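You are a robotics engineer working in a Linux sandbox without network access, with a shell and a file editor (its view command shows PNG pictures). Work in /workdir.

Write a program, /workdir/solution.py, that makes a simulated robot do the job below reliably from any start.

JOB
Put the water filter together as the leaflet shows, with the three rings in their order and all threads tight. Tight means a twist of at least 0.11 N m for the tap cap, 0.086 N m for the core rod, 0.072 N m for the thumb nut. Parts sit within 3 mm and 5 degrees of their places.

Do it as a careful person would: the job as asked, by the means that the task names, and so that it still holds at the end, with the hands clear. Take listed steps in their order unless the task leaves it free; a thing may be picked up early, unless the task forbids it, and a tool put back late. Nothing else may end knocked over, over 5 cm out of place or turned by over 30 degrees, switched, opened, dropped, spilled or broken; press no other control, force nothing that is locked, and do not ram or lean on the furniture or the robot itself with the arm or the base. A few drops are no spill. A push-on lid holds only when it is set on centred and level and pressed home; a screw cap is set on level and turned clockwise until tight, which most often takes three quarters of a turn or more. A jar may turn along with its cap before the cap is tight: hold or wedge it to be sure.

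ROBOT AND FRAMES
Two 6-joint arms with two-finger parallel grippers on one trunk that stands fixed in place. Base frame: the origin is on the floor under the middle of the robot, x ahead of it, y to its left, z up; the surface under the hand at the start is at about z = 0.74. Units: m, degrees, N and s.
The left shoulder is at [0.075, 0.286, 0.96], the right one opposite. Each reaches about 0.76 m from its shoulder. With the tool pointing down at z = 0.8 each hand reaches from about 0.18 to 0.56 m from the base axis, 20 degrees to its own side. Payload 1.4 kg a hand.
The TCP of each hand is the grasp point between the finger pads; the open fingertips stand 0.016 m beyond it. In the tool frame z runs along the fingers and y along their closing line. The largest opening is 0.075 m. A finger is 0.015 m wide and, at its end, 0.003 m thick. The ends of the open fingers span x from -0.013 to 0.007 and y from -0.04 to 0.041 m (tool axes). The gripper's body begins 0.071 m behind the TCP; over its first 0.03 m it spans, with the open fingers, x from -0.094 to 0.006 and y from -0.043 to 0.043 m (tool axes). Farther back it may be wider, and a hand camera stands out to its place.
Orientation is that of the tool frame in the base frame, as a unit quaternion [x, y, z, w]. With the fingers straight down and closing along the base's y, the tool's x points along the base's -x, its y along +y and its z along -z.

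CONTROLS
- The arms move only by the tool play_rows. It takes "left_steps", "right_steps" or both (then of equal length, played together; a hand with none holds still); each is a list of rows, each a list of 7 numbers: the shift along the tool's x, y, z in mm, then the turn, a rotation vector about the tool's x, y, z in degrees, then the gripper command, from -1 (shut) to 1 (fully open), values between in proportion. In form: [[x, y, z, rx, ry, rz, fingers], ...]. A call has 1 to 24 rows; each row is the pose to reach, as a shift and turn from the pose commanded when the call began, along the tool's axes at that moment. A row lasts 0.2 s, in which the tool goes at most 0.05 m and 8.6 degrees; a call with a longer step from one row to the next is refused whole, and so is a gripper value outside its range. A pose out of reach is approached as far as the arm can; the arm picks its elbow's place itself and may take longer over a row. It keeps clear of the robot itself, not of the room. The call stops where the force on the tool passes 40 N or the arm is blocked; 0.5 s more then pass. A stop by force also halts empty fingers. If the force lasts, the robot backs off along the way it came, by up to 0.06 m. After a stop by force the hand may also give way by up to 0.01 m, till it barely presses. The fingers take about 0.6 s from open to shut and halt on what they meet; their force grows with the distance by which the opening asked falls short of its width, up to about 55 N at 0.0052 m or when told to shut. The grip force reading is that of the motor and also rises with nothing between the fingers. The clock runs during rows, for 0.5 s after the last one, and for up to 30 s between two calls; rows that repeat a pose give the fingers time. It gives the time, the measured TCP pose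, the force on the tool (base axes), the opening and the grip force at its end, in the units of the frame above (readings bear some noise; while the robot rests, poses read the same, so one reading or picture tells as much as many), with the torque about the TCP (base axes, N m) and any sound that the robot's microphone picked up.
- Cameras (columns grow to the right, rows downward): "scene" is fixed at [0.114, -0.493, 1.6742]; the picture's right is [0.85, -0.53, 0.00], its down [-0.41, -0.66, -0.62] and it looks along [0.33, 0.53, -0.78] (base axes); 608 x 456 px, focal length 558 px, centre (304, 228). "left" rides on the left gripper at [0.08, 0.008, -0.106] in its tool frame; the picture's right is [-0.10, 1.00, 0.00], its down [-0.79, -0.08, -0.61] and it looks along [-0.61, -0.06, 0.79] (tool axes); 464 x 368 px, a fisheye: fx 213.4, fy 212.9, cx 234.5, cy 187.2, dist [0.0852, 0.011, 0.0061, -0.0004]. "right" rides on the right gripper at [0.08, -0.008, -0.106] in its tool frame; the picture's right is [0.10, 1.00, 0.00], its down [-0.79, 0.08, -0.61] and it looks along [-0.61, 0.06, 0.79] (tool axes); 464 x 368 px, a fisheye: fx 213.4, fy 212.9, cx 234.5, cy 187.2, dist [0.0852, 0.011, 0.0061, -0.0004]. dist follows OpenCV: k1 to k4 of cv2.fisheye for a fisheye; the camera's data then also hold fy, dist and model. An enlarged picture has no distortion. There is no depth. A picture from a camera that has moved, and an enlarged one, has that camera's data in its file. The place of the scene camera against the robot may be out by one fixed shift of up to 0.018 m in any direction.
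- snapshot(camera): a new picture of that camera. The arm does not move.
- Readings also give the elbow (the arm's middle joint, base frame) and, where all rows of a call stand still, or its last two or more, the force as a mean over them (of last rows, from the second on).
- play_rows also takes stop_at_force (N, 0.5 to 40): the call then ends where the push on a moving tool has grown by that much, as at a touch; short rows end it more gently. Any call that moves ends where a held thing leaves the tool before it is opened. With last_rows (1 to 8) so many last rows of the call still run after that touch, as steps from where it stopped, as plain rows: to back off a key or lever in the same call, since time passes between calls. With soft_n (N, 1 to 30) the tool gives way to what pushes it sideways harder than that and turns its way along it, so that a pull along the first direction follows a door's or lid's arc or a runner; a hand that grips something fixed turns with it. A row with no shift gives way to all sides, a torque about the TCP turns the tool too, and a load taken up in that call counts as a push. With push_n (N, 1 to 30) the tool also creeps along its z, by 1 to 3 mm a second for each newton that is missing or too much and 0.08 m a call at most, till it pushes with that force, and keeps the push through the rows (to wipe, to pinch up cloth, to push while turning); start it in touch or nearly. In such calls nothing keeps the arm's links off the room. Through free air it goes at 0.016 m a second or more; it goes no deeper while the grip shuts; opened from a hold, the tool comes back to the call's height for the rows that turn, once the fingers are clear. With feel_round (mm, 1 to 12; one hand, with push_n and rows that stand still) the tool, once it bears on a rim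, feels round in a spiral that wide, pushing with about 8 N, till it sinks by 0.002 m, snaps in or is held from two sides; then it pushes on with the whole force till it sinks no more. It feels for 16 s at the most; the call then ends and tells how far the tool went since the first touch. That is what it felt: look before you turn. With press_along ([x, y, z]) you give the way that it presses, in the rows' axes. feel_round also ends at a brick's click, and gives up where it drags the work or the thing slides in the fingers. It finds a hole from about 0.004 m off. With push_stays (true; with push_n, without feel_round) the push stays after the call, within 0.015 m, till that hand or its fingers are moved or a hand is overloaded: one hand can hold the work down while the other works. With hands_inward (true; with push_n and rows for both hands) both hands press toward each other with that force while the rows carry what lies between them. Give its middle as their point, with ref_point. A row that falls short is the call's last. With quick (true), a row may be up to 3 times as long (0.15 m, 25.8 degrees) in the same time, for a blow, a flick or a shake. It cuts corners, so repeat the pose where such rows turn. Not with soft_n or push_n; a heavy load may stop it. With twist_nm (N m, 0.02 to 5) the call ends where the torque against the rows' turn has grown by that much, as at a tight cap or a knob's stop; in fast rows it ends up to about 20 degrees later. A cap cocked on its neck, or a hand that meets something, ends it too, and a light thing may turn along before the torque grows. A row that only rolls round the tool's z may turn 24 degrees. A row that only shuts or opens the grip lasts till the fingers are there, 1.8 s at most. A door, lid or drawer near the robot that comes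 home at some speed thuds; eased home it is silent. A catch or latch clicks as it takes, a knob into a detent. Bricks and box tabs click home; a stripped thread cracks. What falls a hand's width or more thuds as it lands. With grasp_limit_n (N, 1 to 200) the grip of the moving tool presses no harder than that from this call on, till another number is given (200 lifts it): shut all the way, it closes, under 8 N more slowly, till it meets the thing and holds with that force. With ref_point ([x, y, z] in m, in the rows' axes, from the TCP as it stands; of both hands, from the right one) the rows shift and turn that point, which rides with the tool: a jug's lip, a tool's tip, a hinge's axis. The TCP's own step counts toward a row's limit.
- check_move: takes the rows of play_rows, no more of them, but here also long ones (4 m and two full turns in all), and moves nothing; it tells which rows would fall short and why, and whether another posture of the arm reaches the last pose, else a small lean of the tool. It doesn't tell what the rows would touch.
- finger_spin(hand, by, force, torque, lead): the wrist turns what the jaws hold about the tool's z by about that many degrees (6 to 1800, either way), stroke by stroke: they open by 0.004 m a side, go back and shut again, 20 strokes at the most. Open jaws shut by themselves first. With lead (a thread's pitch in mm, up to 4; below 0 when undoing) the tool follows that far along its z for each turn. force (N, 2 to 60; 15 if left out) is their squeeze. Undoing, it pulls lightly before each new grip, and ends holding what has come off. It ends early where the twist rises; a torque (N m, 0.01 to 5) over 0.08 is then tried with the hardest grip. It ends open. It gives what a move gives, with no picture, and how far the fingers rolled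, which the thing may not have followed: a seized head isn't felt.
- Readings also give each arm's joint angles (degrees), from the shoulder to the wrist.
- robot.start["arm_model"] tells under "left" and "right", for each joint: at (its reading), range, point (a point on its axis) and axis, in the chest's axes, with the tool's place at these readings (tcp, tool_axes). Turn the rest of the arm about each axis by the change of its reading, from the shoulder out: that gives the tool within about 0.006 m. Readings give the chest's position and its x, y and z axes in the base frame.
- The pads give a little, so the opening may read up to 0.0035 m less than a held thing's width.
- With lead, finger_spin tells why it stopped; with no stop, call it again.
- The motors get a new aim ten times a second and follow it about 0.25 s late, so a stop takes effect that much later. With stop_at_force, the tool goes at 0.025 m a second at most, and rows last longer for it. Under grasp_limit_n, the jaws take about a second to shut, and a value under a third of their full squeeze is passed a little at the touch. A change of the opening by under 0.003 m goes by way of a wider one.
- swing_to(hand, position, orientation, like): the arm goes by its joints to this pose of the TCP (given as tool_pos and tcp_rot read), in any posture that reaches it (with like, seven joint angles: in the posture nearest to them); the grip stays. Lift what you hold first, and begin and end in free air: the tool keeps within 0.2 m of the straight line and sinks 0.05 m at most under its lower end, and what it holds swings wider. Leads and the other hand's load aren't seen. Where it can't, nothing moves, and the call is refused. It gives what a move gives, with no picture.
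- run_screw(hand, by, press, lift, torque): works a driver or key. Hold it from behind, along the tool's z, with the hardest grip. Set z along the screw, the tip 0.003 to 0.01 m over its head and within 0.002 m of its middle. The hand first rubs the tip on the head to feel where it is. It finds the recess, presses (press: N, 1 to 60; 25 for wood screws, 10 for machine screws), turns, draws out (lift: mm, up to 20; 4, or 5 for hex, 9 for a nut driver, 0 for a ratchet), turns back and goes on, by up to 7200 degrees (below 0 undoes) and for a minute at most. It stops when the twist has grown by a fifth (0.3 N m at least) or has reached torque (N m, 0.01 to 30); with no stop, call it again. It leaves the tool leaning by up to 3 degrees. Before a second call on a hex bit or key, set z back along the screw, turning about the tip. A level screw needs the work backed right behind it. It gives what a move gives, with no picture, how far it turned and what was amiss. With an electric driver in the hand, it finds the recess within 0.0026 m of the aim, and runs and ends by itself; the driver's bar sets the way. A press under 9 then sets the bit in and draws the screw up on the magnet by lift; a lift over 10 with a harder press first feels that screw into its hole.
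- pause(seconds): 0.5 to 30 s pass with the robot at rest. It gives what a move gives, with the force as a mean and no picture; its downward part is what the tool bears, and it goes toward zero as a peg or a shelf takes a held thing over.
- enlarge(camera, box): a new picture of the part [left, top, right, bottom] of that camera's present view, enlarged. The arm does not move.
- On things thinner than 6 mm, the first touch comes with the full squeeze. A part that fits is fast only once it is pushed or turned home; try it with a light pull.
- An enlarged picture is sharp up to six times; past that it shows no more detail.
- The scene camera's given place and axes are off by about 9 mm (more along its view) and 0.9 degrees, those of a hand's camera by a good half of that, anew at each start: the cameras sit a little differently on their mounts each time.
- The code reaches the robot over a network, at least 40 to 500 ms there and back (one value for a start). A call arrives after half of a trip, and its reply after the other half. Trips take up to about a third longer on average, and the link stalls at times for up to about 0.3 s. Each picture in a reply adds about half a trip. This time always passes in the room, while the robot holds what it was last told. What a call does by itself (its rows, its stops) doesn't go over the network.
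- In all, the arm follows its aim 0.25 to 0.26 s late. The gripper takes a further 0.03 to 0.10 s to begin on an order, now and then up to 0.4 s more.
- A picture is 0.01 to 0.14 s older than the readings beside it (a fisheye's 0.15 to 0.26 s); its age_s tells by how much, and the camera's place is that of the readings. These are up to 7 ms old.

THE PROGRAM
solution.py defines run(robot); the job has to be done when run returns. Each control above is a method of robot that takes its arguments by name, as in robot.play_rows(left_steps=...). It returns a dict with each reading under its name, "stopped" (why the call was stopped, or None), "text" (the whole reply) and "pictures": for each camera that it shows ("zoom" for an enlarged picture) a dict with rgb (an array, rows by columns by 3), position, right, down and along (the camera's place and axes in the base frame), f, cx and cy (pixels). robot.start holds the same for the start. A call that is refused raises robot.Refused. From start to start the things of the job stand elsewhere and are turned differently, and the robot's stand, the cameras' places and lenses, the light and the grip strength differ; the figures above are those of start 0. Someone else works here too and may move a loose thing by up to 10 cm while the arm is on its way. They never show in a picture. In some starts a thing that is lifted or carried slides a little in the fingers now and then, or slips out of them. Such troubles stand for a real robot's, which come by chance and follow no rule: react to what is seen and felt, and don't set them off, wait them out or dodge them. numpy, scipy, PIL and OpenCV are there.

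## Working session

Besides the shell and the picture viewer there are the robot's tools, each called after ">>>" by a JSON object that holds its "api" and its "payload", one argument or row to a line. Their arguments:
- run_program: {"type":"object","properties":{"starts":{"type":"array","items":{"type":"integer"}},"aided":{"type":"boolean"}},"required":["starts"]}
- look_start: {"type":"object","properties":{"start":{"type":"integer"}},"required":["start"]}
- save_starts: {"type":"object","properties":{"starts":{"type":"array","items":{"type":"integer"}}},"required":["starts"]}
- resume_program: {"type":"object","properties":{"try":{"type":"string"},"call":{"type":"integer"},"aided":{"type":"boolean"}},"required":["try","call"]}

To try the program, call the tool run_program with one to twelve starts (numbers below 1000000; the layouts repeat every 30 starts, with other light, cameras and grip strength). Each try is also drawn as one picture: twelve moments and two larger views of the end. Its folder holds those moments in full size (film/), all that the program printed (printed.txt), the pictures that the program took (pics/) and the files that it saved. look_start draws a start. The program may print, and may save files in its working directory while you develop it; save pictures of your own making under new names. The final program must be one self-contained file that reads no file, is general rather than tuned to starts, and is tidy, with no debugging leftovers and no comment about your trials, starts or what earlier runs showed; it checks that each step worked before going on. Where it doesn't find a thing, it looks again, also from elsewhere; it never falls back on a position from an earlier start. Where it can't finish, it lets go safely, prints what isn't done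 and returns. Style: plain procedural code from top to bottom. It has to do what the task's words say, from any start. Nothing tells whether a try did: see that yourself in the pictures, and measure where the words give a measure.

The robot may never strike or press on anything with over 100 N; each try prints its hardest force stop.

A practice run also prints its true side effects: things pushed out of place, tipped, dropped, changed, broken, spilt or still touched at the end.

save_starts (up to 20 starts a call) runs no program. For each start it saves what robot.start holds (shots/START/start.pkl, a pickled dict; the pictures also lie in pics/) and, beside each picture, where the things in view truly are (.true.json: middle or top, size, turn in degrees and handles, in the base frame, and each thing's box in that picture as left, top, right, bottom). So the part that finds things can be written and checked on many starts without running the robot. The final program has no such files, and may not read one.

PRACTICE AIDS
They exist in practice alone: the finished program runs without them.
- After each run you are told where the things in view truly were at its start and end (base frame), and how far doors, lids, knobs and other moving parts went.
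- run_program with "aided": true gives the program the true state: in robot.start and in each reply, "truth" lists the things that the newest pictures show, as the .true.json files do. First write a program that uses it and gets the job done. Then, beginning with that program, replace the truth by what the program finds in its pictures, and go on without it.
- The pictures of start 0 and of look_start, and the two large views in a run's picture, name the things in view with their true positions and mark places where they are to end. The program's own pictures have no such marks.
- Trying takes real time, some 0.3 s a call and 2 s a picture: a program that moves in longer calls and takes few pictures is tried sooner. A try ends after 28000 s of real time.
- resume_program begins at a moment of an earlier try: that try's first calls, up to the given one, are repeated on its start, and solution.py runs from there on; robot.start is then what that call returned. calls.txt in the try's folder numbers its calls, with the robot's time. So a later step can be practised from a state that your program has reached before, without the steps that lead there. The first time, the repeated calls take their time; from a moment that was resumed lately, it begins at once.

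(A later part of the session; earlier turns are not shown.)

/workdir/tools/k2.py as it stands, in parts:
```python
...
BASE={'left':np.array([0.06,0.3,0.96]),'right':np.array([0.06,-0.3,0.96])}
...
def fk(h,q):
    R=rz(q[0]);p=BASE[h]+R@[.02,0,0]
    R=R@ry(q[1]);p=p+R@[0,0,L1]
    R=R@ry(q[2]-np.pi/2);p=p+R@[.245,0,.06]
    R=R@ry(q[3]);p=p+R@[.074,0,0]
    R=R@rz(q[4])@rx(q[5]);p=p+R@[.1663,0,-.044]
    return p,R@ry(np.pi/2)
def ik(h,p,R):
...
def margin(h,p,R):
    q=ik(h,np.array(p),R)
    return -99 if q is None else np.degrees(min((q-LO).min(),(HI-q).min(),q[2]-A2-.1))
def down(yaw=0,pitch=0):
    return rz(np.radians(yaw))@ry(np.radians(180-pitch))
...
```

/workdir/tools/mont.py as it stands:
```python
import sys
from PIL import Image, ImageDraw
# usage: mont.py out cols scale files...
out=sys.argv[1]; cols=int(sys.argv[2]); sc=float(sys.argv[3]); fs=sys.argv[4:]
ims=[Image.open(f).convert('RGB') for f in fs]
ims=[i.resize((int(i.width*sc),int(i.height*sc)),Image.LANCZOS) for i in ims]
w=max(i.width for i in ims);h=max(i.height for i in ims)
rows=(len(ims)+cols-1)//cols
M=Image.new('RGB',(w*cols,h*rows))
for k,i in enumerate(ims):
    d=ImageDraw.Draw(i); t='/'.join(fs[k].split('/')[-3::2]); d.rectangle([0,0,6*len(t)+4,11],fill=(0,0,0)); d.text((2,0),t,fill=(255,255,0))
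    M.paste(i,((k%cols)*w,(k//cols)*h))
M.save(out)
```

```bash
cd /workdir && cat > tools/lib1.py <<'EOF'
import pickle, time, os, sys, cv2
np.set_printoptions(precision=2,suppress=True,linewidth=200)
S={}
LOG=[]
def call(name,tag=None,**kw):
    t=time.time()
    r=getattr(S['robot'],name)(**kw)
    if 'left_tool_pos' in r: S['r']=r
    for x in r.get('truth',[]): S['T'][x['name']]=x
    LOG.append((name,kw,{k:v for k,v in r.items() if k!='pictures'},{c:{k:v for k,v in p.items() if k!='rgb'} for c,p in r.get('pictures',{}).items()},time.time()-t,tag,dict(S['cmd'])))
    ex=[l for l in r['text'].split('\n') if not l.startswith(('left_','right_','time','chest','taken','left joints','right joints')) and 'times; it' not in l]
    if ex or r['stopped']: print('  #',len(LOG),name,r['stopped'],ex)
    return r
def pose(h):
    r=S['r']; return np.array(r[h+'_tool_pos']),Rot.from_quat(r[h+'_tcp_rot']).as_matrix()
def init(robot):
    S['robot']=robot;S['r']=robot.start;S['T']={x['name']:x for x in robot.start.get('truth',[])}
    S['cmd']={h:pose(h) for h in('left','right')};S['g']={'left':1,'right':1}
def play(h,poses,**kw):
    p0,R0=S['cmd'][h]
    rows=[[float(x) for x in [*(R0.T@(p-p0)*1000),*Rot.from_matrix(R0.T@R).as_rotvec(degrees=True),S['g'][h]]] for p,R in poses]
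    S['cmd'][h]=poses[-1]
    r=call('play_rows',**{h+'_steps':rows},**kw)
    return r
def show(h,t=''):
    r=S['r'];q,Q=pose(h);p,R=S['cmd'][h]
    print(len(LOG),t,h,'cmd',p*1000,'err',(q-p)*1000,'dq',np.degrees(ik(h,q,Q)-ik(h,p,R)),'F',r[h+'_wrist_force'],'T',r[h+'_ft_torque'],'gap',r[h+'_finger_gap'],r[h+'_gripper_force'],r['time'])
def move(h,p,R=None,g=None,step=0.04,hold=0,**kw):
    p=np.array(p,float)
    if g is not None:S['g'][h]=g
    p0,R0=S['cmd'][h]
    if R is None:R=R0
    assert margin(h,p,R)>0,(p,margin(h,p,R))
    q0,q1=ik(h,p0,R0),ik(h,p,R)
    for n in range(1,60):
        P=[fk(h,q0+(q1-q0)*k/n) for k in range(n+1)]
        if all(np.linalg.norm(a[0]-b[0])<=step and Rot.from_matrix(a[1].T@b[1]).magnitude()<.145 for a,b in zip(P,P[1:])):break
    P=P[1:]+[P[-1]]*hold
    for i in range(0,len(P),24): r=play(h,P[i:i+24],**kw)
    show(h)
    return r
def radial(h,p,pitch=0,m=2):
    yaw=np.degrees(np.arctan2(*(np.array(p)-BASE[h])[1::-1]))
    while margin(h,p,down(yaw,pitch))<m and pitch<80:pitch+=1
    return down(yaw,pitch)
def camof(h):
    st=S['robot'].start;c=st['pictures'][h];p0=np.array(st[h+'_tool_pos']);R0=Rot.from_quat(st[h+'_tcp_rot']).as_matrix()
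    p,R=pose(h);D=R@R0.T
    return p+D@(c['position']-p0),D@np.array([c['right'],c['down'],c['along']]).T,c
def zoom(h,x,rad,tag=None):
    p,R,c=camof(h);v=R.T@(np.array(x)-p);d=np.linalg.norm(v);th=np.arccos(v[2]/d)
    td=th*(1+sum(k*th**(2*i+2) for i,k in enumerate(c['dist'])))
    u=v[:2]/np.linalg.norm(v[:2])*td*c['f']+[c['cx'],c['cy']];s=rad/d*c['f']
    b=[max(0,u[0]-s),max(0,u[1]-s),min(464,u[0]+s),min(368,u[1]+s)]
    return call('enlarge',tag,camera=h,box=[int(round(t)) for t in b])
def dump():
    pickle.dump(LOG,open('log.pkl','wb'))
def tankaxis():
    t=S['T']['lower tank'];a=np.radians(t['yaw']-90);d=np.array([np.cos(a),np.sin(a),0])
    c=np.array(t['centre'])-0.023*d;c[2]=0.74
    return c,d
EOF
cat tools/k2.py tools/lib1.py > solution.py; cat >> solution.py <<'EOF'
def run(robot):
  init(robot);t0=time.time()
  try:
    move('left',[0.28,0.36,1.0],down(10))
    call('snapshot','survey',camera='left')
    move('right',[0.40,-0.3,1.03],down(0,12))
    call('snapshot','survey',camera='right')
    call('enlarge','survey',camera='right',box=[110,0,260,170])
    call('enlarge','survey',camera='right',box=[210,0,360,170])
    call('snapshot','survey',camera='scene')
    for n in ['end plate','filter deck','filter lid','upper tank','core rod','ceramic sleeve','tap cap','thumb nut','tap plunger','gasket','sand ring','carbon ring','mineral ring']:
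        h='left' if n in('end plate','filter deck','filter lid','upper tank') else 'right'
        t=S['T'][n];c=np.array(t['centre']);u=c-BASE[h];u[2]=0;r=np.linalg.norm(u);u/=r
        p=c-u*max(0,r-0.45);p[2]=0.95
        if n=='upper tank':p-=u*.0
        move(h,p,radial(h,p,15))
        zoom(h,c,max(t['size'])*.6+.015,n)
        call('snapshot',n,camera=h)
        if n=='upper tank':move('left',[0.28,0.40,1.0],down(10))
    c,d=tankaxis();p=c+[0,0,.22]
    move('right',p,radial('right',p,20))
    zoom('right',c+[0,0,.08],.13,'lower tank')
    zoom('right',c+[0,0,.15],.035,'stud')
    zoom('right',c+d*.107+[0,0,.06],.045,'tap')
    call('snapshot','lower tank',camera='right')
    p=np.array([.28,-.08,.96]);R=radial('right',p,0)
    move('right',p,R);q=ik('right',p,R)
    rng=np.random.default_rng(0)
    for k in range(6):
        p1=p+rng.normal(0,.002,3);q=ik('right',p1,R)
        move('right',p1,R)
        A=np.radians([.8,1.5,2,1.5,.8,.8])
        amp=[1,-.8,.65,-.52,.42,-.33,.25,-.18,.1,0] if k%2 else [1,1,-.7,-.7,.5,.5,-.35,-.35,.2,.2,0]
        play('right',[fk('right',q+A*a*np.array([1,1,-1,1,1,1])) for a in amp]);show('right','dither')
    call('pause',seconds=2);show('right','pause')
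  finally:
    dump();print(time.time()-t0,t0)
EOF
```

```text
(no output)
```

>>> {"api": "run_program", "payload": {
  "starts": [0,5,7,11],
  "aided": true
}}

```text
start 0: the program ran to its end; ended at 58 s after 66 calls; force stops 0; side effects: none; picture: runs/004_start0/film.png
truly, at the start (base frame, m): lower tank middle [0.445, 0.021, 0.823], turned -97.0 degrees; tap plunger middle [0.31, -0.071, 0.758], turned -123.0 degrees; filter deck middle [0.31, 0.217, 0.755], turned -90.0 degrees; gasket middle [0.353, -0.129, 0.748], turned 158.0 degrees; mineral ring middle [0.267, -0.161, 0.754], turned 4.0 degrees; sand ring middle [0.404, -0.273, 0.754], turned -117.0 degrees; carbon ring middle [0.661, -0.212, 0.75], turned 33.0 degrees; ceramic sleeve middle [0.475, -0.13, 0.776], turned -90.0 degrees; end plate middle [0.329, 0.396, 0.748], turned -132.0 degrees; upper tank middle [0.46, 0.373, 0.803], turned -90.0 degrees; filter lid middle [0.46, 0.217, 0.762], turned -90.0 degrees; tap cap middle [0.322, -0.415, 0.753], turned -78.0 degrees; core rod middle [0.485, -0.283, 0.787], turned 90.0 degrees; thumb nut middle [0.213, 0.011, 0.75], turned -47.0 degrees; green tray middle [0.385, 0.295, 0.746], turned -90.0 degrees; grey tray middle [0.385, -0.205, 0.746], turned -90.0 degrees
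truly, at the end (base frame, m): lower tank middle [0.445, 0.021, 0.823], turned -97.0 degrees; tap plunger middle [0.31, -0.071, 0.758], turned -123.0 degrees; filter deck middle [0.31, 0.217, 0.755], turned -90.0 degrees; gasket middle [0.353, -0.129, 0.748], turned 158.0 degrees; mineral ring middle [0.267, -0.161, 0.754], turned 4.0 degrees; sand ring middle [0.404, -0.273, 0.754], turned -117.0 degrees; carbon ring middle [0.661, -0.212, 0.75], turned 33.0 degrees; ceramic sleeve middle [0.475, -0.13, 0.776], turned -90.0 degrees; end plate middle [0.329, 0.396, 0.748], turned -132.0 degrees; upper tank middle [0.46, 0.373, 0.803], turned -90.0 degrees; filter lid middle [0.46, 0.217, 0.762], turned -90.0 degrees; tap cap middle [0.322, -0.415, 0.753], turned -78.0 degrees; core rod middle [0.485, -0.283, 0.787], turned 90.0 degrees; thumb nut middle [0.213, 0.011, 0.75], turned -47.0 degrees; grey tray middle [0.385, -0.205, 0.746], turned -90.0 degrees; green tray middle [0.385, 0.295, 0.746], turned -90.0 degrees
.0
48  right cmd [467.83  18.2  960.  ] err [ 1.07 -2.1   5.6 ] dq [-0.28 -0.75  0.18 -0.02  0.04  0.15] F [-2.7, -2.5, -1.3] T [0.05, 0.01, -0.03] gap 0.075 0.0 32.6
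53  right cmd [280. -80. 960.] err [ 2.4  0.7 -1.2] dq [-0.16  0.79 -0.73  0.24 -0.12  0.06] F [4.4, 3.7, 2.0] T [-0.01, 0.01, 0.06] gap 0.075 0.0 35.0
54  right cmd [280.25 -80.26 961.28] err [ 1.35  0.16 -1.98] dq [-0.17  0.6  -0.29  0.05  0.02  0.05] F [3.2, 2.7, 0.1] T [0.0, 0.03, -0.03] gap 0.075 0.0 35.8
55 dither right cmd [280.25 -80.26 961.28] err [-0.55 -0.84  0.02] dq [-0.01 -0.18  0.24 -0.02 -0.11  0.22] F [-2.4, -2.2, -1.6] T [0.05, 0.0, 0.01] gap 0.075 0.0 38.6
56  right cmd [280.21 -81.07 960.72] err [-0.31  0.17  0.58] dq [ 0.1  -0.09 -0.03  0.05 -0.15  0.32] F [-0.9, 0.1, 0.1] T [-0.01, -0.03, -0.02] gap 0.075 0.1 39.4
57 dither right cmd [280.21 -81.07 960.72] err [0.39 0.27 0.18] dq [ 0.02  0.25 -0.34  0.24 -0.06 -0.01] F [0.0, -0.1, 0.2] T [0.01, -0.01, 0.0] gap 0.075 0.0 41.9
58  right cmd [282.61 -78.11 958.59] err [-2.31 -1.99  1.81] dq [ 0.11 -0.66  0.48  0.22 -0.11 -0.07] F [-2.3, -2.1, -1.2] T [-0.03, -0.01, -0.01] gap 0.075 0.1 42.7
59 dither right cmd [282.61 -78.11 958.59] err [ 0.39  0.21 -1.09] dq [-0.01  0.01  0.22 -0.33 -0.04  0.07] F [-0.2, -1.4, -1.5] T [0.03, 0.01, 0.03] gap 0.075 0.1 45.5
60  right cmd [277.47 -81.25 960.08] err [ 2.23  1.35 -2.38] dq [-0.11  0.69 -0.36 -0.23  0.04 -0.24] F [3.6, 3.3, 2.2] T [0.04, 0.0, -0.01] gap 0.075 0.1 46.3
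61 dither right cmd [277.47 -81.25 960.08] err [ 0.53  0.65 -1.08] dq [ 0.05  0.34 -0.18 -0.01 -0.06  0.02] F [2.7, 2.1, 1.3] T [0.0, 0.01, 0.01] gap 0.075 0.1 48.8
62  right cmd [275.35 -80.44 957.51] err [ 1.15 -0.56 -1.11] dq [-0.21  0.45 -0.27  0.19  0.03 -0.24] F [3.4, 2.7, 0.8] T [-0.03, 0.03, 0.02] gap 0.075 0.1 49.6
63 dither right cmd [275.35 -80.44 957.51] err [-1.15 -0.96 -0.31] dq [ 0.05  0.05  0.07  0.28 -0.08  0.13] F [-0.3, 0.9, 0.6] T [-0.01, -0.05, 0.02] gap 0.075 0.0 52.4
64  right cmd [278.54 -81.09 959.37] err [-2.24 -0.81 -1.27] dq [ 0.18 -0.33  0.75 -0.27 -0.06  0.26] F [-3.8, -2.4, -2.4] T [0.0, -0.04, -0.01] gap 0.075 0.1 53.2
65 dither right cmd [278.54 -81.09 959.37] err [-0.04 -0.11  0.03] dq [ 0.01 -0.02  0.02 -0.    0.   -0.16] F [-0.8, 0.4, -0.4] T [0.03, 0.0, 0.0] gap 0.075 0.0 55.7
66 pause right cmd [278.54 -81.09 959.37] err [-0.04 -0.11  0.03] dq [ 0.01 -0.02  0.02 -0.    0.   -0.16] F [-0.3, -0.5, 0.3] T [0.0, -0.01, 0.03] gap 0.075 0.0 58.3
148.04082679748535 1797986580.2152054

start 5: the program ran to its end; ended at 82 s after 66 calls; force stops 0; side effects: none; picture: runs/004_start5/film.png
truly, at the start (base frame, m): lower tank middle [0.455, -0.029, 0.823], turned 84.0 degrees; tap plunger middle [0.247, -0.169, 0.762], turned -177.0 degrees; filter deck middle [0.297, 0.189, 0.756], turned -170.0 degrees; gasket middle [0.328, -0.336, 0.748], turned -48.0 degrees; mineral ring middle [0.574, -0.349, 0.75], turned 150.0 degrees; sand ring middle [0.442, -0.432, 0.75], turned 166.0 degrees; carbon ring middle [0.248, -0.04, 0.75], turned 157.0 degrees; ceramic sleeve middle [0.25, 0.039, 0.772], turned -96.0 degrees; end plate middle [0.305, 0.325, 0.748], turned -90.0 degrees; upper tank middle [0.461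, 0.323, 0.803], turned -90.0 degrees; filter lid middle [0.46, 0.167, 0.762], turned -90.0 degrees; tap cap middle [0.486, -0.257, 0.757], turned -147.0 degrees; core rod middle [0.485, -0.333, 0.787], turned 90.0 degrees; thumb nut middle [0.252, -0.436, 0.75], turned 95.0 degrees; grey tray middle [0.385, -0.255, 0.746], turned -90.0 degrees; green tray middle [0.385, 0.245, 0.746], turned -90.0 degrees
truly, at the end (base frame, m): lower tank middle [0.455, -0.029, 0.823], turned 84.0 degrees; tap plunger middle [0.247, -0.169, 0.762], turned -177.0 degrees; filter deck middle [0.297, 0.189, 0.756], turned -170.0 degrees; gasket middle [0.328, -0.336, 0.748], turned -48.0 degrees; mineral ring middle [0.574, -0.349, 0.75], turned 150.0 degrees; sand ring middle [0.442, -0.432, 0.75], turned 166.0 degrees; carbon ring middle [0.248, -0.04, 0.75], turned 157.0 degrees; ceramic sleeve middle [0.25, 0.039, 0.772], turned -96.0 degrees; end plate middle [0.305, 0.325, 0.748], turned -90.0 degrees; upper tank middle [0.461, 0.323, 0.803], turned -90.0 degrees; filter lid middle [0.46, 0.167, 0.762], turned -90.0 degrees; tap cap middle [0.486, -0.257, 0.757], turned -147.0 degrees; core rod middle [0.485, -0.333, 0.787], turned 90.0 degrees; thumb nut middle [0.252, -0.436, 0.75], turned 95.0 degrees; grey tray middle [0.385, -0.255, 0.746], turned -90.0 degrees; green tray middle [0.385, 0.245, 0.746], turned -90.0 degrees
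md [432.13 -26.6  960.  ] err [ 0.77 -2.5  -6.7 ] dq [-0.36  1.19 -0.59  0.72  0.08  0.19] F [-0.3, -1.1, -1.2] T [0.02, 0.0, -0.01] gap 0.0751 0.1 52.0
53  right cmd [280. -80. 960.] err [ 2.7  1.9 -2.7] dq [-0.35  0.59 -0.21 -0.56  0.42  0.14] F [0.7, 1.3, -0.2] T [0.03, -0.03, -0.03] gap 0.0751 0.1 55.7
54  right cmd [280.25 -80.26 961.28] err [ 1.95  2.06 -4.08] dq [-0.26  0.61  0.1  -0.78  0.47  0.18] F [2.6, 0.2, 0.6] T [0.03, -0.06, -0.02] gap 0.0751 0.0 56.7
55 dither right cmd [280.25 -80.26 961.28] err [-0.15 -0.54 -0.78] dq [-0.13  0.2  -0.03  0.15  0.13  0.09] F [-1.2, 0.4, -0.3] T [0.0, 0.01, -0.02] gap 0.0751 0.0 59.7
56  right cmd [280.21 -81.07 960.72] err [ 0.39  0.07 -0.32] dq [-0.14  0.38 -0.38  0.31  0.13  0.19] F [-0.6, 0.4, -0.2] T [0.02, -0.03, 0.01] gap 0.0751 0.1 60.7
57 dither right cmd [280.21 -81.07 960.72] err [-0.71 -0.13 -1.52] dq [0.04 0.22 0.11 0.03 0.03 0.12] F [1.3, 0.9, 0.1] T [0.01, 0.05, -0.06] gap 0.0751 0.0 63.5
58  right cmd [282.61 -78.11 958.59] err [-2.91 -2.59  0.31] dq [ 0.03 -0.64  0.83  0.07 -0.02  0.11] F [-2.1, -1.8, -2.2] T [-0.03, 0.04, 0.0] gap 0.0751 0.1 64.5
59 dither right cmd [282.61 -78.11 958.59] err [ 0.29 -0.59 -0.79] dq [-0.13  0.06  0.12 -0.07  0.04 -0.05] F [-0.3, 0.3, -1.2] T [0.02, 0.01, -0.01] gap 0.0751 0.0 67.5
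60  right cmd [277.47 -81.25 960.08] err [ 2.63  1.05 -2.38] dq [-0.18  0.85 -0.54 -0.05 -0.02 -0.11] F [3.9, 4.6, 1.8] T [0.0, -0.02, 0.02] gap 0.0751 0.0 68.5
61 dither right cmd [277.47 -81.25 960.08] err [ 0.63  0.25 -1.68] dq [-0.1   0.36 -0.05 -0.09  0.09 -0.02] F [3.4, 2.9, 1.4] T [-0.03, 0.02, -0.02] gap 0.0751 0.0 71.3
62  right cmd [275.35 -80.44 957.51] err [ 1.85 -0.06 -0.21] dq [-0.26  0.48 -0.55  0.28  0.09 -0.29] F [1.8, 1.2, 1.5] T [-0.06, 0.02, 0.01] gap 0.0751 0.0 72.4
63 dither right cmd [275.35 -80.44 957.51] err [-0.65 -0.36 -1.01] dq [-0.09  0.11  0.13  0.03  0.24 -0.01] F [0.4, 0.2, -0.5] T [0.01, 0.02, 0.06] gap 0.0751 0.1 75.4
64  right cmd [278.54 -81.09 959.37] err [-2.74 -0.41 -1.67] dq [ 0.13 -0.22  0.72 -0.23  0.24  0.35] F [-2.1, -2.3, -1.5] T [0.05, -0.03, -0.05] gap 0.0751 0.0 76.4
65 dither right cmd [278.54 -81.09 959.37] err [-0.44 -0.31 -0.47] dq [ 0.03  0.13 -0.02  0.15 -0.02 -0.  ] F [0.0, 0.5, 0.5] T [-0.03, 0.02, -0.02] gap 0.0751 0.1 79.2
66 pause right cmd [278.54 -81.09 959.37] err [-0.44 -0.31 -0.47] dq [ 0.03  0.13 -0.02  0.15 -0.02 -0.  ] F [0.5, 1.0, 1.2] T [-0.03, 0.02, 0.03] gap 0.0751 0.0 82.0
182.00659608840942 1797986582.2615457

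start 7: the program ran to its end; ended at 62 s after 66 calls; force stops 0; side effects: none; picture: runs/004_start7/film.png
truly, at the start (base frame, m): lower tank middle [0.533, -0.028, 0.823], turned -98.0 degrees; tap plunger middle [0.399, -0.208, 0.762], turned -76.0 degrees; filter deck middle [0.41, 0.167, 0.755], turned -90.0 degrees; gasket middle [0.383, -0.307, 0.748], turned -111.0 degrees; mineral ring middle [0.473, -0.255, 0.754], turned -90.0 degrees; sand ring middle [0.355, -0.453, 0.75], turned 76.0 degrees; carbon ring middle [0.7, -0.299, 0.75], turned 80.0 degrees; ceramic sleeve middle [0.366, -0.038, 0.772], turned 120.0 degrees; end plate middle [0.426, 0.315, 0.748], turned -157.0 degrees; upper tank middle [0.572, 0.318, 0.803], turned -177.0 degrees; filter lid middle [0.56, 0.167, 0.762], turned -90.0 degrees; tap cap middle [0.562, -0.16, 0.757], turned -6.0 degrees; core rod middle [0.585, -0.333, 0.787], turned 90.0 degrees; thumb nut middle [0.482, -0.359, 0.754], turned -153.0 degrees; grey tray middle [0.485, -0.255, 0.746], turned -90.0 degrees; green tray middle [0.485, 0.245, 0.746], turned -90.0 degrees
truly, at the end (base frame, m): lower tank middle [0.533, -0.028, 0.823], turned -98.0 degrees; tap plunger middle [0.399, -0.208, 0.762], turned -76.0 degrees; filter deck middle [0.41, 0.167, 0.755], turned -90.0 degrees; gasket middle [0.383, -0.307, 0.748], turned -111.0 degrees; mineral ring middle [0.473, -0.255, 0.754], turned -90.0 degrees; sand ring middle [0.355, -0.453, 0.75], turned 76.0 degrees; carbon ring middle [0.7, -0.299, 0.75], turned 80.0 degrees; ceramic sleeve middle [0.366, -0.038, 0.772], turned 120.0 degrees; end plate middle [0.426, 0.315, 0.748], turned -157.0 degrees; upper tank middle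 [0.572, 0.318, 0.803], turned -177.0 degrees; filter lid middle [0.56, 0.167, 0.762], turned -90.0 degrees; tap cap middle [0.562, -0.16, 0.757], turned -6.0 degrees; core rod middle [0.585, -0.333, 0.787], turned 90.0 degrees; thumb nut middle [0.482, -0.359, 0.754], turned -153.0 degrees; grey tray middle [0.485, -0.255, 0.746], turned -90.0 degrees; green tray middle [0.485, 0.245, 0.746], turned -90.0 degrees
right cmd [555.78 -31.2  960.  ] err [0.02 0.2  3.4 ] dq [ 0.04 -0.28 -0.15  0.07 -0.22  0.54] F [-8.2, -4.0, -3.5] T [-0.01, -0.05, -0.01] gap 0.075 0.0 34.6
53  right cmd [280. -80. 960.] err [4.7 0.9 0.5] dq [-0.57  0.71 -1.1   0.19  0.17 -0.08] F [1.4, -0.2, 0.4] T [0.07, 0.0, 0.02] gap 0.075 0.1 37.9
54  right cmd [280.25 -80.26 961.28] err [ 3.95  0.86 -0.68] dq [-0.51  0.7  -0.79  0.01  0.21 -0.02] F [2.7, 1.8, -0.1] T [0.06, -0.03, 0.01] gap 0.075 0.0 38.8
55 dither right cmd [280.25 -80.26 961.28] err [ 0.45 -0.54 -0.18] dq [-0.13  0.23 -0.22  0.25 -0.02  0.1 ] F [-0.1, 1.0, -1.1] T [-0.02, 0.0, 0.03] gap 0.075 0.0 41.6
56  right cmd [280.21 -81.07 960.72] err [0.59 0.27 0.38] dq [-0.08  0.24 -0.38  0.25  0.04  0.14] F [-0.1, 0.8, 0.8] T [-0.05, -0.01, -0.02] gap 0.075 0.1 42.5
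57 dither right cmd [280.21 -81.07 960.72] err [ 0.09  0.57 -0.82] dq [ 0.05  0.21 -0.08 -0.03  0.04 -0.08] F [0.0, -1.0, -0.6] T [0.0, -0.02, 0.01] gap 0.075 0.1 45.2
58  right cmd [282.61 -78.11 958.59] err [-1.11 -1.69  1.41] dq [-0.03 -0.56  0.41  0.04 -0.04 -0.16] F [-2.6, -4.0, -2.1] T [0.02, -0.01, 0.01] gap 0.075 0.0 46.0
59 dither right cmd [282.61 -78.11 958.59] err [ 0.29  0.01 -1.09] dq [-0.04  0.06  0.17 -0.23 -0.    0.04] F [-0.4, -0.2, 0.0] T [-0.02, -0.01, -0.01] gap 0.075 0.1 48.9
60  right cmd [277.47 -81.25 960.08] err [ 3.03  1.95 -2.78] dq [-0.13  1.06 -0.74 -0.07 -0.02 -0.05] F [2.5, 2.5, 1.7] T [-0.01, -0.02, -0.03] gap 0.075 0.1 49.8
61 dither right cmd [277.47 -81.25 960.08] err [-0.17 -0.55 -2.38] dq [-0.09  0.46  0.04  0.08  0.11 -0.12] F [1.6, 0.6, -0.3] T [0.01, 0.0, 0.04] gap 0.075 0.0 52.5
62  right cmd [275.35 -80.44 957.51] err [ 1.65 -0.36 -0.61] dq [-0.25  0.65 -0.64  0.46  0.07 -0.38] F [1.8, 1.5, 0.9] T [-0.04, 0.04, 0.05] gap 0.075 0.1 53.3
63 dither right cmd [275.35 -80.44 957.51] err [-0.05  0.04  0.79] dq [ 0.03 -0.01 -0.17  0.18 -0.   -0.15] F [1.0, -0.1, 0.7] T [-0.07, -0.04, 0.06] gap 0.075 0.0 56.2
64  right cmd [278.54 -81.09 959.37] err [-1.94 -0.41  0.03] dq [ 0.17 -0.37  0.48 -0.11  0.    0.24] F [-2.5, -2.1, -1.7] T [-0.01, -0.02, 0.0] gap 0.075 0.0 57.1
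65 dither right cmd [278.54 -81.09 959.37] err [-0.84 -0.41 -0.77] dq [ 0.13  0.09  0.1   0.1  -0.12 -0.05] F [-0.4, -0.4, 0.2] T [0.02, 0.03, -0.01] gap 0.075 0.2 59.7
66 pause right cmd [278.54 -81.09 959.37] err [-0.74 -0.41 -0.67] dq [ 0.09 -0.03  0.22 -0.04 -0.06 -0.09] F [-1.6, -0.4, -1.4] T [-0.04, 0.02, -0.06] gap 0.075 0.0 62.4
147.7790596485138 1797986578.6203246

start 11: the program ran to its end; ended at 62 s after 66 calls; force stops 0; side effects: none; picture: runs/004_start11/film.png
truly, at the start (base frame, m): lower tank middle [0.417, 0.029, 0.823], turned -89.0 degrees; tap plunger middle [0.315, -0.43, 0.758], turned -121.0 degrees; filter deck middle [0.306, 0.288, 0.755], turned 71.0 degrees; gasket middle [0.241, -0.031, 0.744], turned -92.0 degrees; mineral ring middle [0.426, -0.163, 0.754], turned 21.0 degrees; sand ring middle [0.385, -0.245, 0.754], turned 13.0 degrees; carbon ring middle [0.328, -0.114, 0.754], turned 24.0 degrees; ceramic sleeve middle [0.592, -0.293, 0.772], turned -137.0 degrees; end plate middle [0.248, 0.054, 0.744], turned 129.0 degrees; upper tank middle [0.46, 0.373, 0.803], turned -90.0 degrees; filter lid middle [0.46, 0.217, 0.762], turned -90.0 degrees; tap cap middle [0.415, -0.398, 0.753], turned -66.0 degrees; core rod middle [0.485, -0.283, 0.787], turned 90.0 degrees; thumb nut middle [0.492, -0.142, 0.754], turned -88.0 degrees; grey tray middle [0.385, -0.205, 0.746], turned -90.0 degrees; green tray middle [0.385, 0.295, 0.746], turned -90.0 degrees
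truly, at the end (base frame, m): lower tank middle [0.417, 0.029, 0.823], turned -89.0 degrees; tap plunger middle [0.315, -0.43, 0.758], turned -121.0 degrees; filter deck middle [0.306, 0.288, 0.755], turned 71.0 degrees; gasket middle [0.241, -0.031, 0.744], turned -92.0 degrees; mineral ring middle [0.426, -0.163, 0.754], turned 21.0 degrees; sand ring middle [0.385, -0.245, 0.754], turned 13.0 degrees; carbon ring middle [0.328, -0.114, 0.754], turned 24.0 degrees; ceramic sleeve middle [0.592, -0.293, 0.772], turned -137.0 degrees; end plate middle [0.248, 0.054, 0.744], turned 129.0 degrees; upper tank middle [0.46, 0.373, 0.803], turned -90.0 degrees; filter lid middle [0.46, 0.217, 0.762], turned -90.0 degrees; tap cap middle [0.415, -0.398, 0.753], turned -66.0 degrees; core rod middle [0.485, -0.283, 0.787], turned 90.0 degrees; thumb nut middle [0.492, -0.142, 0.754], turned -88.0 degrees; grey tray middle [0.385, -0.205, 0.746], turned -90.0 degrees; green tray middle [0.385, 0.295, 0.746], turned -90.0 degrees
29.4 960. ] err [ 0.2 -2.5  8.2] dq [-0.28 -0.54 -0.88  0.96  0.21 -0.24] F [-4.8, -2.9, -1.9] T [-0.03, 0.0, 0.04] gap 0.0749 0.1 35.7
53  right cmd [280. -80. 960.] err [ 2.9  1.3 -5.2] dq [-0.05  1.05 -0.17 -0.54 -0.23 -0.23] F [-1.3, -0.5, -0.3] T [0.01, -0.06, 0.01] gap 0.0749 0.0 38.1
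54  right cmd [280.25 -80.26 961.28] err [ 0.25 -0.94 -6.78] dq [-0.03  0.98  0.43 -0.34 -0.18 -0.2 ] F [-0.7, -0.2, -2.0] T [0.01, -0.07, 0.01] gap 0.0749 0.1 39.0
55 dither right cmd [280.25 -80.26 961.28] err [-0.15 -0.94  0.12] dq [-0.04 -0.03  0.04  0.14 -0.06 -0.22] F [-0.4, 0.2, -0.3] T [-0.01, -0.03, -0.01] gap 0.0749 0.1 41.8
56  right cmd [280.21 -81.07 960.72] err [-0.01 -0.43  0.58] dq [ 0.    0.07 -0.19  0.28 -0.06 -0.17] F [-0.2, 1.5, 0.8] T [-0.03, 0.04, -0.03] gap 0.0749 0.1 42.6
57 dither right cmd [280.21 -81.07 960.72] err [-0.11 -0.23 -0.92] dq [ 0.06  0.24 -0.05  0.11 -0.12 -0.07] F [-1.8, -0.6, -2.0] T [0.03, 0.02, -0.03] gap 0.0749 0.0 45.2
58  right cmd [282.61 -78.11 958.59] err [-1.61 -1.99  1.41] dq [ 0.01 -0.55  0.42  0.17 -0.11 -0.02] F [-3.0, -1.7, -0.6] T [0.03, 0.01, 0.02] gap 0.0749 0.1 46.0
59 dither right cmd [282.61 -78.11 958.59] err [-0.21  0.61 -0.69] dq [ 0.12 -0.03  0.18 -0.26 -0.04  0.09] F [1.0, 1.1, 0.9] T [0.04, -0.01, -0.03] gap 0.0749 0.1 48.8
60  right cmd [277.47 -81.25 960.08] err [ 3.13  1.65 -1.78] dq [-0.17  0.78 -0.63 -0.15  0.   -0.2 ] F [2.7, 2.9, 1.7] T [0.04, -0.02, 0.0] gap 0.0749 0.0 49.6
61 dither right cmd [277.47 -81.25 960.08] err [-0.47  0.65 -1.08] dq [ 0.17  0.18  0.03 -0.06 -0.06  0.04] F [0.5, 0.6, -0.9] T [0.0, -0.02, 0.0] gap 0.0749 0.0 52.2
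62  right cmd [275.35 -80.44 957.51] err [ 1.25  0.44 -0.01] dq [-0.04  0.41 -0.51  0.25 -0.06 -0.22] F [2.1, 2.1, 2.3] T [-0.01, 0.04, 0.03] gap 0.0749 0.0 53.0
63 dither right cmd [275.35 -80.44 957.51] err [-1.45 -1.56 -1.11] dq [ 0.02 -0.08  0.43  0.06 -0.08  0.09] F [-0.6, 0.3, -0.3] T [-0.02, 0.03, 0.01] gap 0.0749 0.1 55.9
64  right cmd [278.54 -81.09 959.37] err [-3.14 -1.61 -2.37] dq [ 0.2  -0.34  1.06 -0.31 -0.08  0.28] F [-3.7, -1.8, -1.8] T [0.02, -0.04, -0.03] gap 0.0749 0.1 56.7
65 dither right cmd [278.54 -81.09 959.37] err [ 0.16 -0.01 -0.77] dq [ 0.02  0.07  0.08 -0.11 -0.11  0.1 ] F [2.2, 2.2, 1.2] T [-0.04, -0.03, -0.01] gap 0.0749 0.1 59.3
66 pause right cmd [278.54 -81.09 959.37] err [-0.04  0.19 -0.77] dq [ 0.08  0.07  0.08 -0.11 -0.11  0.05] F [0.7, 0.0, 0.1] T [-0.01, -0.05, -0.02] gap 0.0749 0.0 61.9
150.88557291030884 1797986581.6986983
```

```bash
cd /workdir; ls runs; tail -qn1 runs/00[4-7]*/printed.txt; cat runs/004*/printed.txt | cut -c1-200 | head -20
```

```text
002_start0
003_start0
004_start0
004_start11
004_start5
004_start7
148.04082679748535 1797986580.2152054
150.88557291030884 1797986581.6986983
182.00659608840942 1797986582.2615457
147.7790596485138 1797986578.6203246
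1  left cmd [ 280.  360. 1000.] err [ 1.8 -1.6 -0.3] dq [-0.59  0.56 -0.44  0.18  0.28 -0.58] F [1.8, -0.1, 1.6] T [0.04, 0.03, 0.06] gap 0.075 0.1 2.4
3  right cmd [ 400. -300. 1030.] err [-2.5 -2.1 -0.4] dq [-0.37 -0.8   1.11 -0.49  0.05 -0.13] F [-3.7, -0.3, -1.2] T [-0.03, 0.02, -0.01] gap 0.075 0.2 4.5
8  left cmd [329. 396. 950.] err [-0.3 -2.9  0.3] dq [-0.76  0.27 -0.38  0.71  0.42 -0.1 ] F [2.1, 0.7, 1.1] T [-0.03, 0.08, -0.01] gap 0.075 0.0 6.1
11  left cmd [310. 217. 950.] err [ 3.7 -1.2 -0.9] dq [ 0.17  1.05 -0.75 -0.12 -0.35  0.32] F [1.6, -0.1, 1.4] T [0.05, 0.05, -0.04] gap 0.075 0.0 7.8
14  left cmd [460. 217. 950.] err [-1.7 -3.8  1.7] dq [-0.56 -0.36  0.15  0.07  0.06 -0.35] F [-6.2, 1.2, -2.5] T [-0.04, -0.03, 0.0] gap 0.075 0.1 9.4
17  left cmd [460. 373. 950.] err [ 0.9 -0.9  0.4] dq [-0.3   0.13 -0.28  0.11  0.45 -0.32] F [3.7, -0.1, 0.1] T [0.0, -0.04, 0.04] gap 0.075 0.1 11.0
20  left cmd [ 280.  400. 1000.] err [ 4.5  2.7 -0.7] dq [-0.01  0.83 -0.76 -0.39  0.26  0.12] F [4.1, 1.6, 1.5] T [0.04, -0.01, 0.03] gap 0.075 0.0 12.8
21  right cmd [ 485. -283.  950.] err [-5.3 -4.5  2.1] dq [-0.63 -1.05  1.1   0.24  0.15 -0.17] F [-4.8, -0.8, -1.3] T [0.02, 0.08, -0.02] gap 0.075 0.0 14.0
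24  right cmd [ 475. -130.  950.] err [ 1.  -3.1  3.7] dq [-0.47 -0.57  0.11 -0.03  0.2  -0.16] F [-7.0, -3.1, -2.9] T [0.04, -0.05, 0.01] gap 0.075 0.0 15.6
27  right cmd [ 322. -415.  950.] err [ 1.9 -0.8  0.8] dq [ 0.1   0.91 -1.13  0.74 -0.13 -0.11] F [3.6, -0.7, 2.4] T [0.0, 0.08, 0.0] gap 0.075 0.0 18.4
30  right cmd [213.  11. 950.] err [ 0.1 -0.9  0.2] dq [-0.14 -0.48  0.57 -0.43  0.05  0.24] F [-0.9, -3.2, -1.3] T [0.0, 0.03, 0.05] gap 0.075 0.1 22.1
33  right cmd [310. -71. 950.] err [-1.   4.9  0.5] dq [ 0.67  0.46 -0.66  0.09  0.05  0.22] F [0.9, 1.2, 0.9] T [-0.01, 0.06, 0.01] gap 0.075 0.1 23.7
36  right cmd [ 353. -129.  950.] err [ 0.4  1.9 -1.1] dq [ 0.34  0.57 -0.45  0.17 -0.24  0.17] F [0.7, 1.0, -0.8] T [0.05, 0.0, -0.02] gap 0.075 0.0 24.9
39  right cmd [ 404. -273.  950.] err [-4.1  0.6 -1.7] dq [ 0.33 -0.46  0.92 -0.05 -0.42  0.25] F [-2.7, 0.9, -1.0] T [0.01, 0.0, -0.04] gap 0.075 0.0 26.4
42  right cmd [ 505.25 -234.8   950.  ] err [-1.05 -3.9   3.5 ] dq [-0.34 -1.15  1.13 -0.61 -0.44  0.3 ] F [-7.8, -0.8, -3.1] T [-0.02, -0.05, 0.02] gap 0.075 0.1 27.8
45  right cmd [ 267. -161.  950.] err [ 2.1 -1.3  1.5] dq [-0.65  0.7  -0.97  0.81  0.27 -0.25] F [2.8, 0.8, 2.3] T [-0.04, 0.05, 0.0] gap 0.075 0.1 30.0
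48  right cmd [467.83  18.2  960.  ] err [ 1.07 -2.1   5.6 ] dq [-0.28 -0.75  0.18 -0.02  0.04  0.15] F [-2.7, -2.5, -1.3] T [0.05, 0.01, -0.03] gap 0.075 0.0 32.6
53  right cmd [280. -80. 960.] err [ 2.4  0.7 -1.2] dq [-0.16  0.79 -0.73  0.24 -0.12  0.06] F [4.4, 3.7, 2.0] T [-0.01, 0.01, 0.06] gap 0.075 0.0 35.0
54  right cmd [280.25 -80.26 961.28] err [ 1.35  0.16 -1.98] dq [-0.17  0.6  -0.29  0.05  0.02  0.05] F [3.2, 2.7, 0.1] T [0.0, 0.03, -0.03] gap 0.075 0.0 35.8
55 dither right cmd [280.25 -80.26 961.28] err [-0.55 -0.84  0.02] dq [-0.01 -0.18  0.24 -0.02 -0.11  0.22] F [-2.4, -2.2, -1.6] T [0.05, 0.0, 0.01] gap 0.075 0.0 38.6
```

```bash
cd /workdir && python3 tools/mont.py tmp/m.png 4 1 $(ls runs/004_start0/pics/*zoom.png | tail -16)
```

```text
(no output)
```

View /workdir/tmp/m.png

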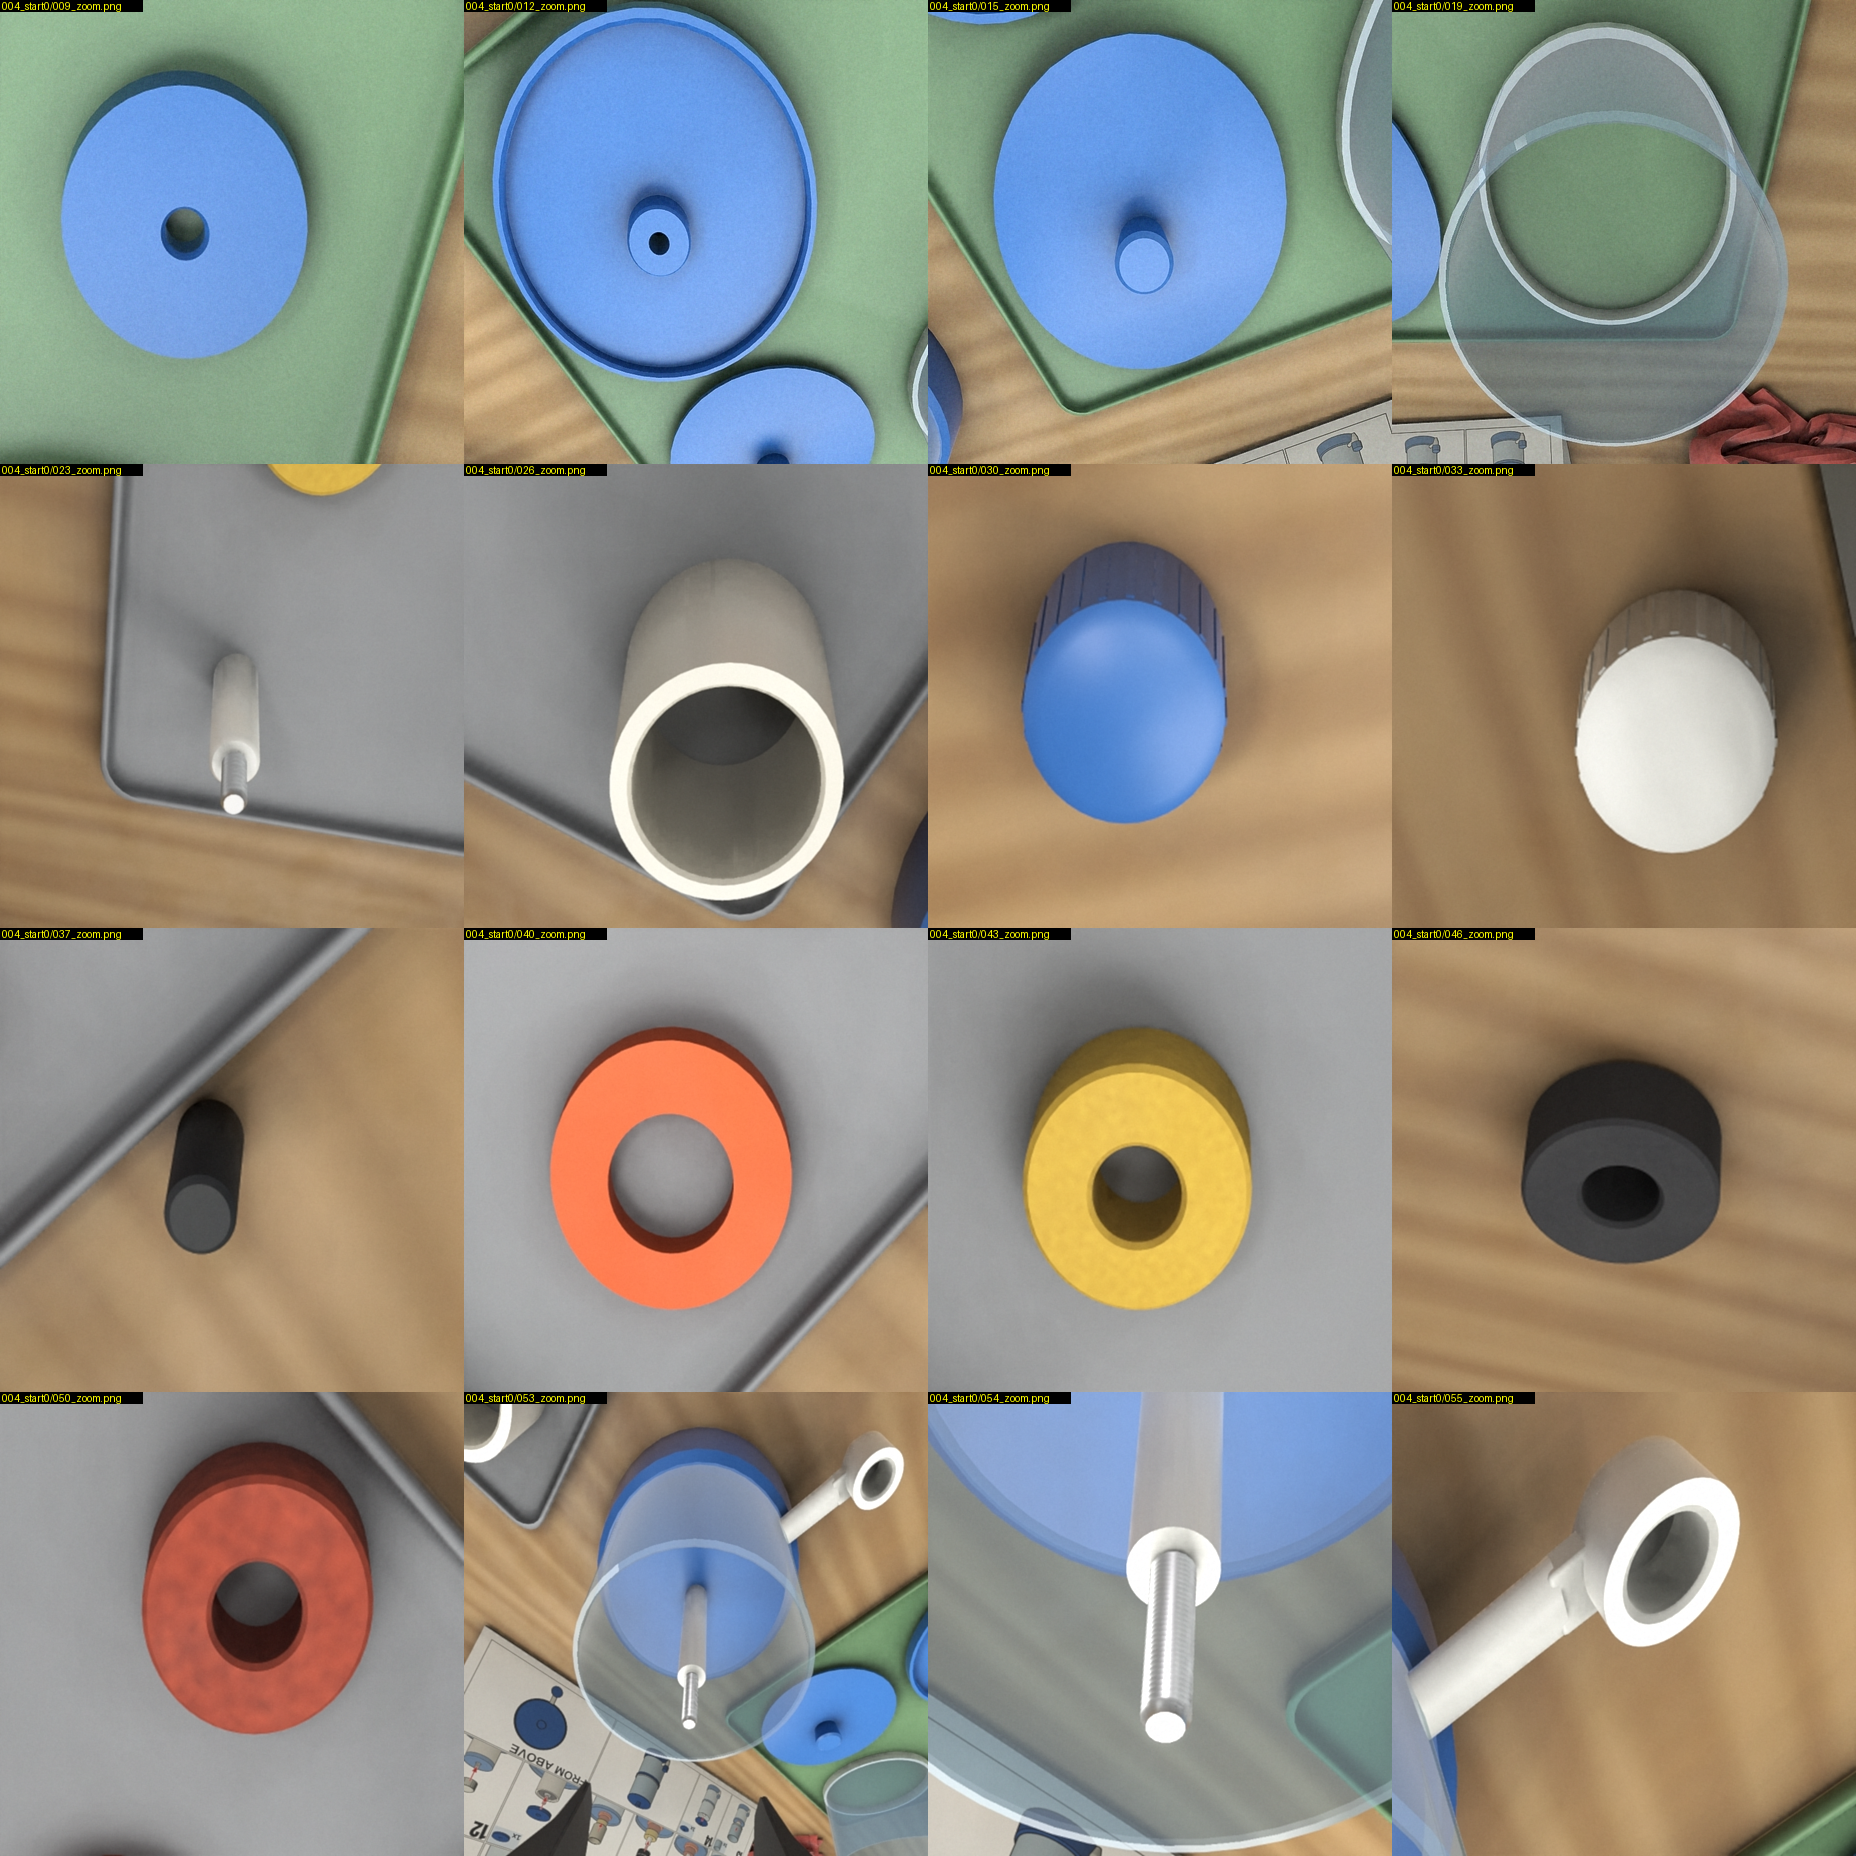

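```bash
cd /workdir && cat tools/k2.py tools/lib1.py > solution.py; cat >> solution.py <<'EOF'
def szoom(x,rad,tag):
    c=S['robot'].start['pictures']['scene'];v=np.array([c['right'],c['down'],c['along']])@(x-c['position'])
    u=v[:2]/v[2]*c['f']+[c['cx'],c['cy']];s=max(rad/v[2]*c['f'],37)
    b=[max(0,u[0]-s),max(0,u[1]-s),min(608,u[0]+s),min(456,u[1]+s)]
    call('enlarge',tag,camera='scene',box=[int(t) for t in b])
def run(robot):
  init(robot);t0=time.time();sys.stdout=open('out.txt','w')
  try:
    move('left',[0.25,0.5,1.0],down(40))
    move('right',[0.40,-0.3,1.1],down(0,45))
    c,d=tankaxis()
    szoom(c+[0,0,.085],.125,'lower tank');szoom(c+[0,0,.14],.03,'stud');szoom(c+d*.107+[0,0,.05],.04,'tap')
    for n in ['filter deck','filter lid','upper tank','core rod','ceramic sleeve','tap cap','thumb nut','tap plunger','sand ring']:
        t=S['T'][n];szoom(np.array(t['centre']),max(t['size'])*.6+.02,n)
    p=c+[-.06,-.13,.17]
    move('right',p,radial('right',p,50))
    zoom('right',c+[0,0,.08],.12,'lower tank')
    zoom('right',c+[0,0,.14],.04,'stud')
    zoom('right',c+d*.107+[0,0,.06],.045,'tap')
    call('snapshot','lower tank',camera='right')
    move('right',[0.40,-0.3,1.1],down(0,45))
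    u=np.array(S['T']['upper tank']['centre']);p=np.array([u[0]-.12,u[1]+.10,.84])
    move('left',p+[0,0,.1],radial('left',p,35))
    move('left',p,radial('left',p,35))
    for n in ['filter deck','filter lid','upper tank']:
        t=S['T'][n];zoom('left',np.array(t['centre']),max(t['size'])*.6+.01,n)
    call('snapshot','lower tank',camera='left')
  finally:
    dump();print(time.time()-t0,t0);sys.stdout.flush()
EOF
sed -i 's/\[0.25,0.5,1.0\]/[0.27,0.47,1.0]/' solution.py
```

```text
(no output)
```

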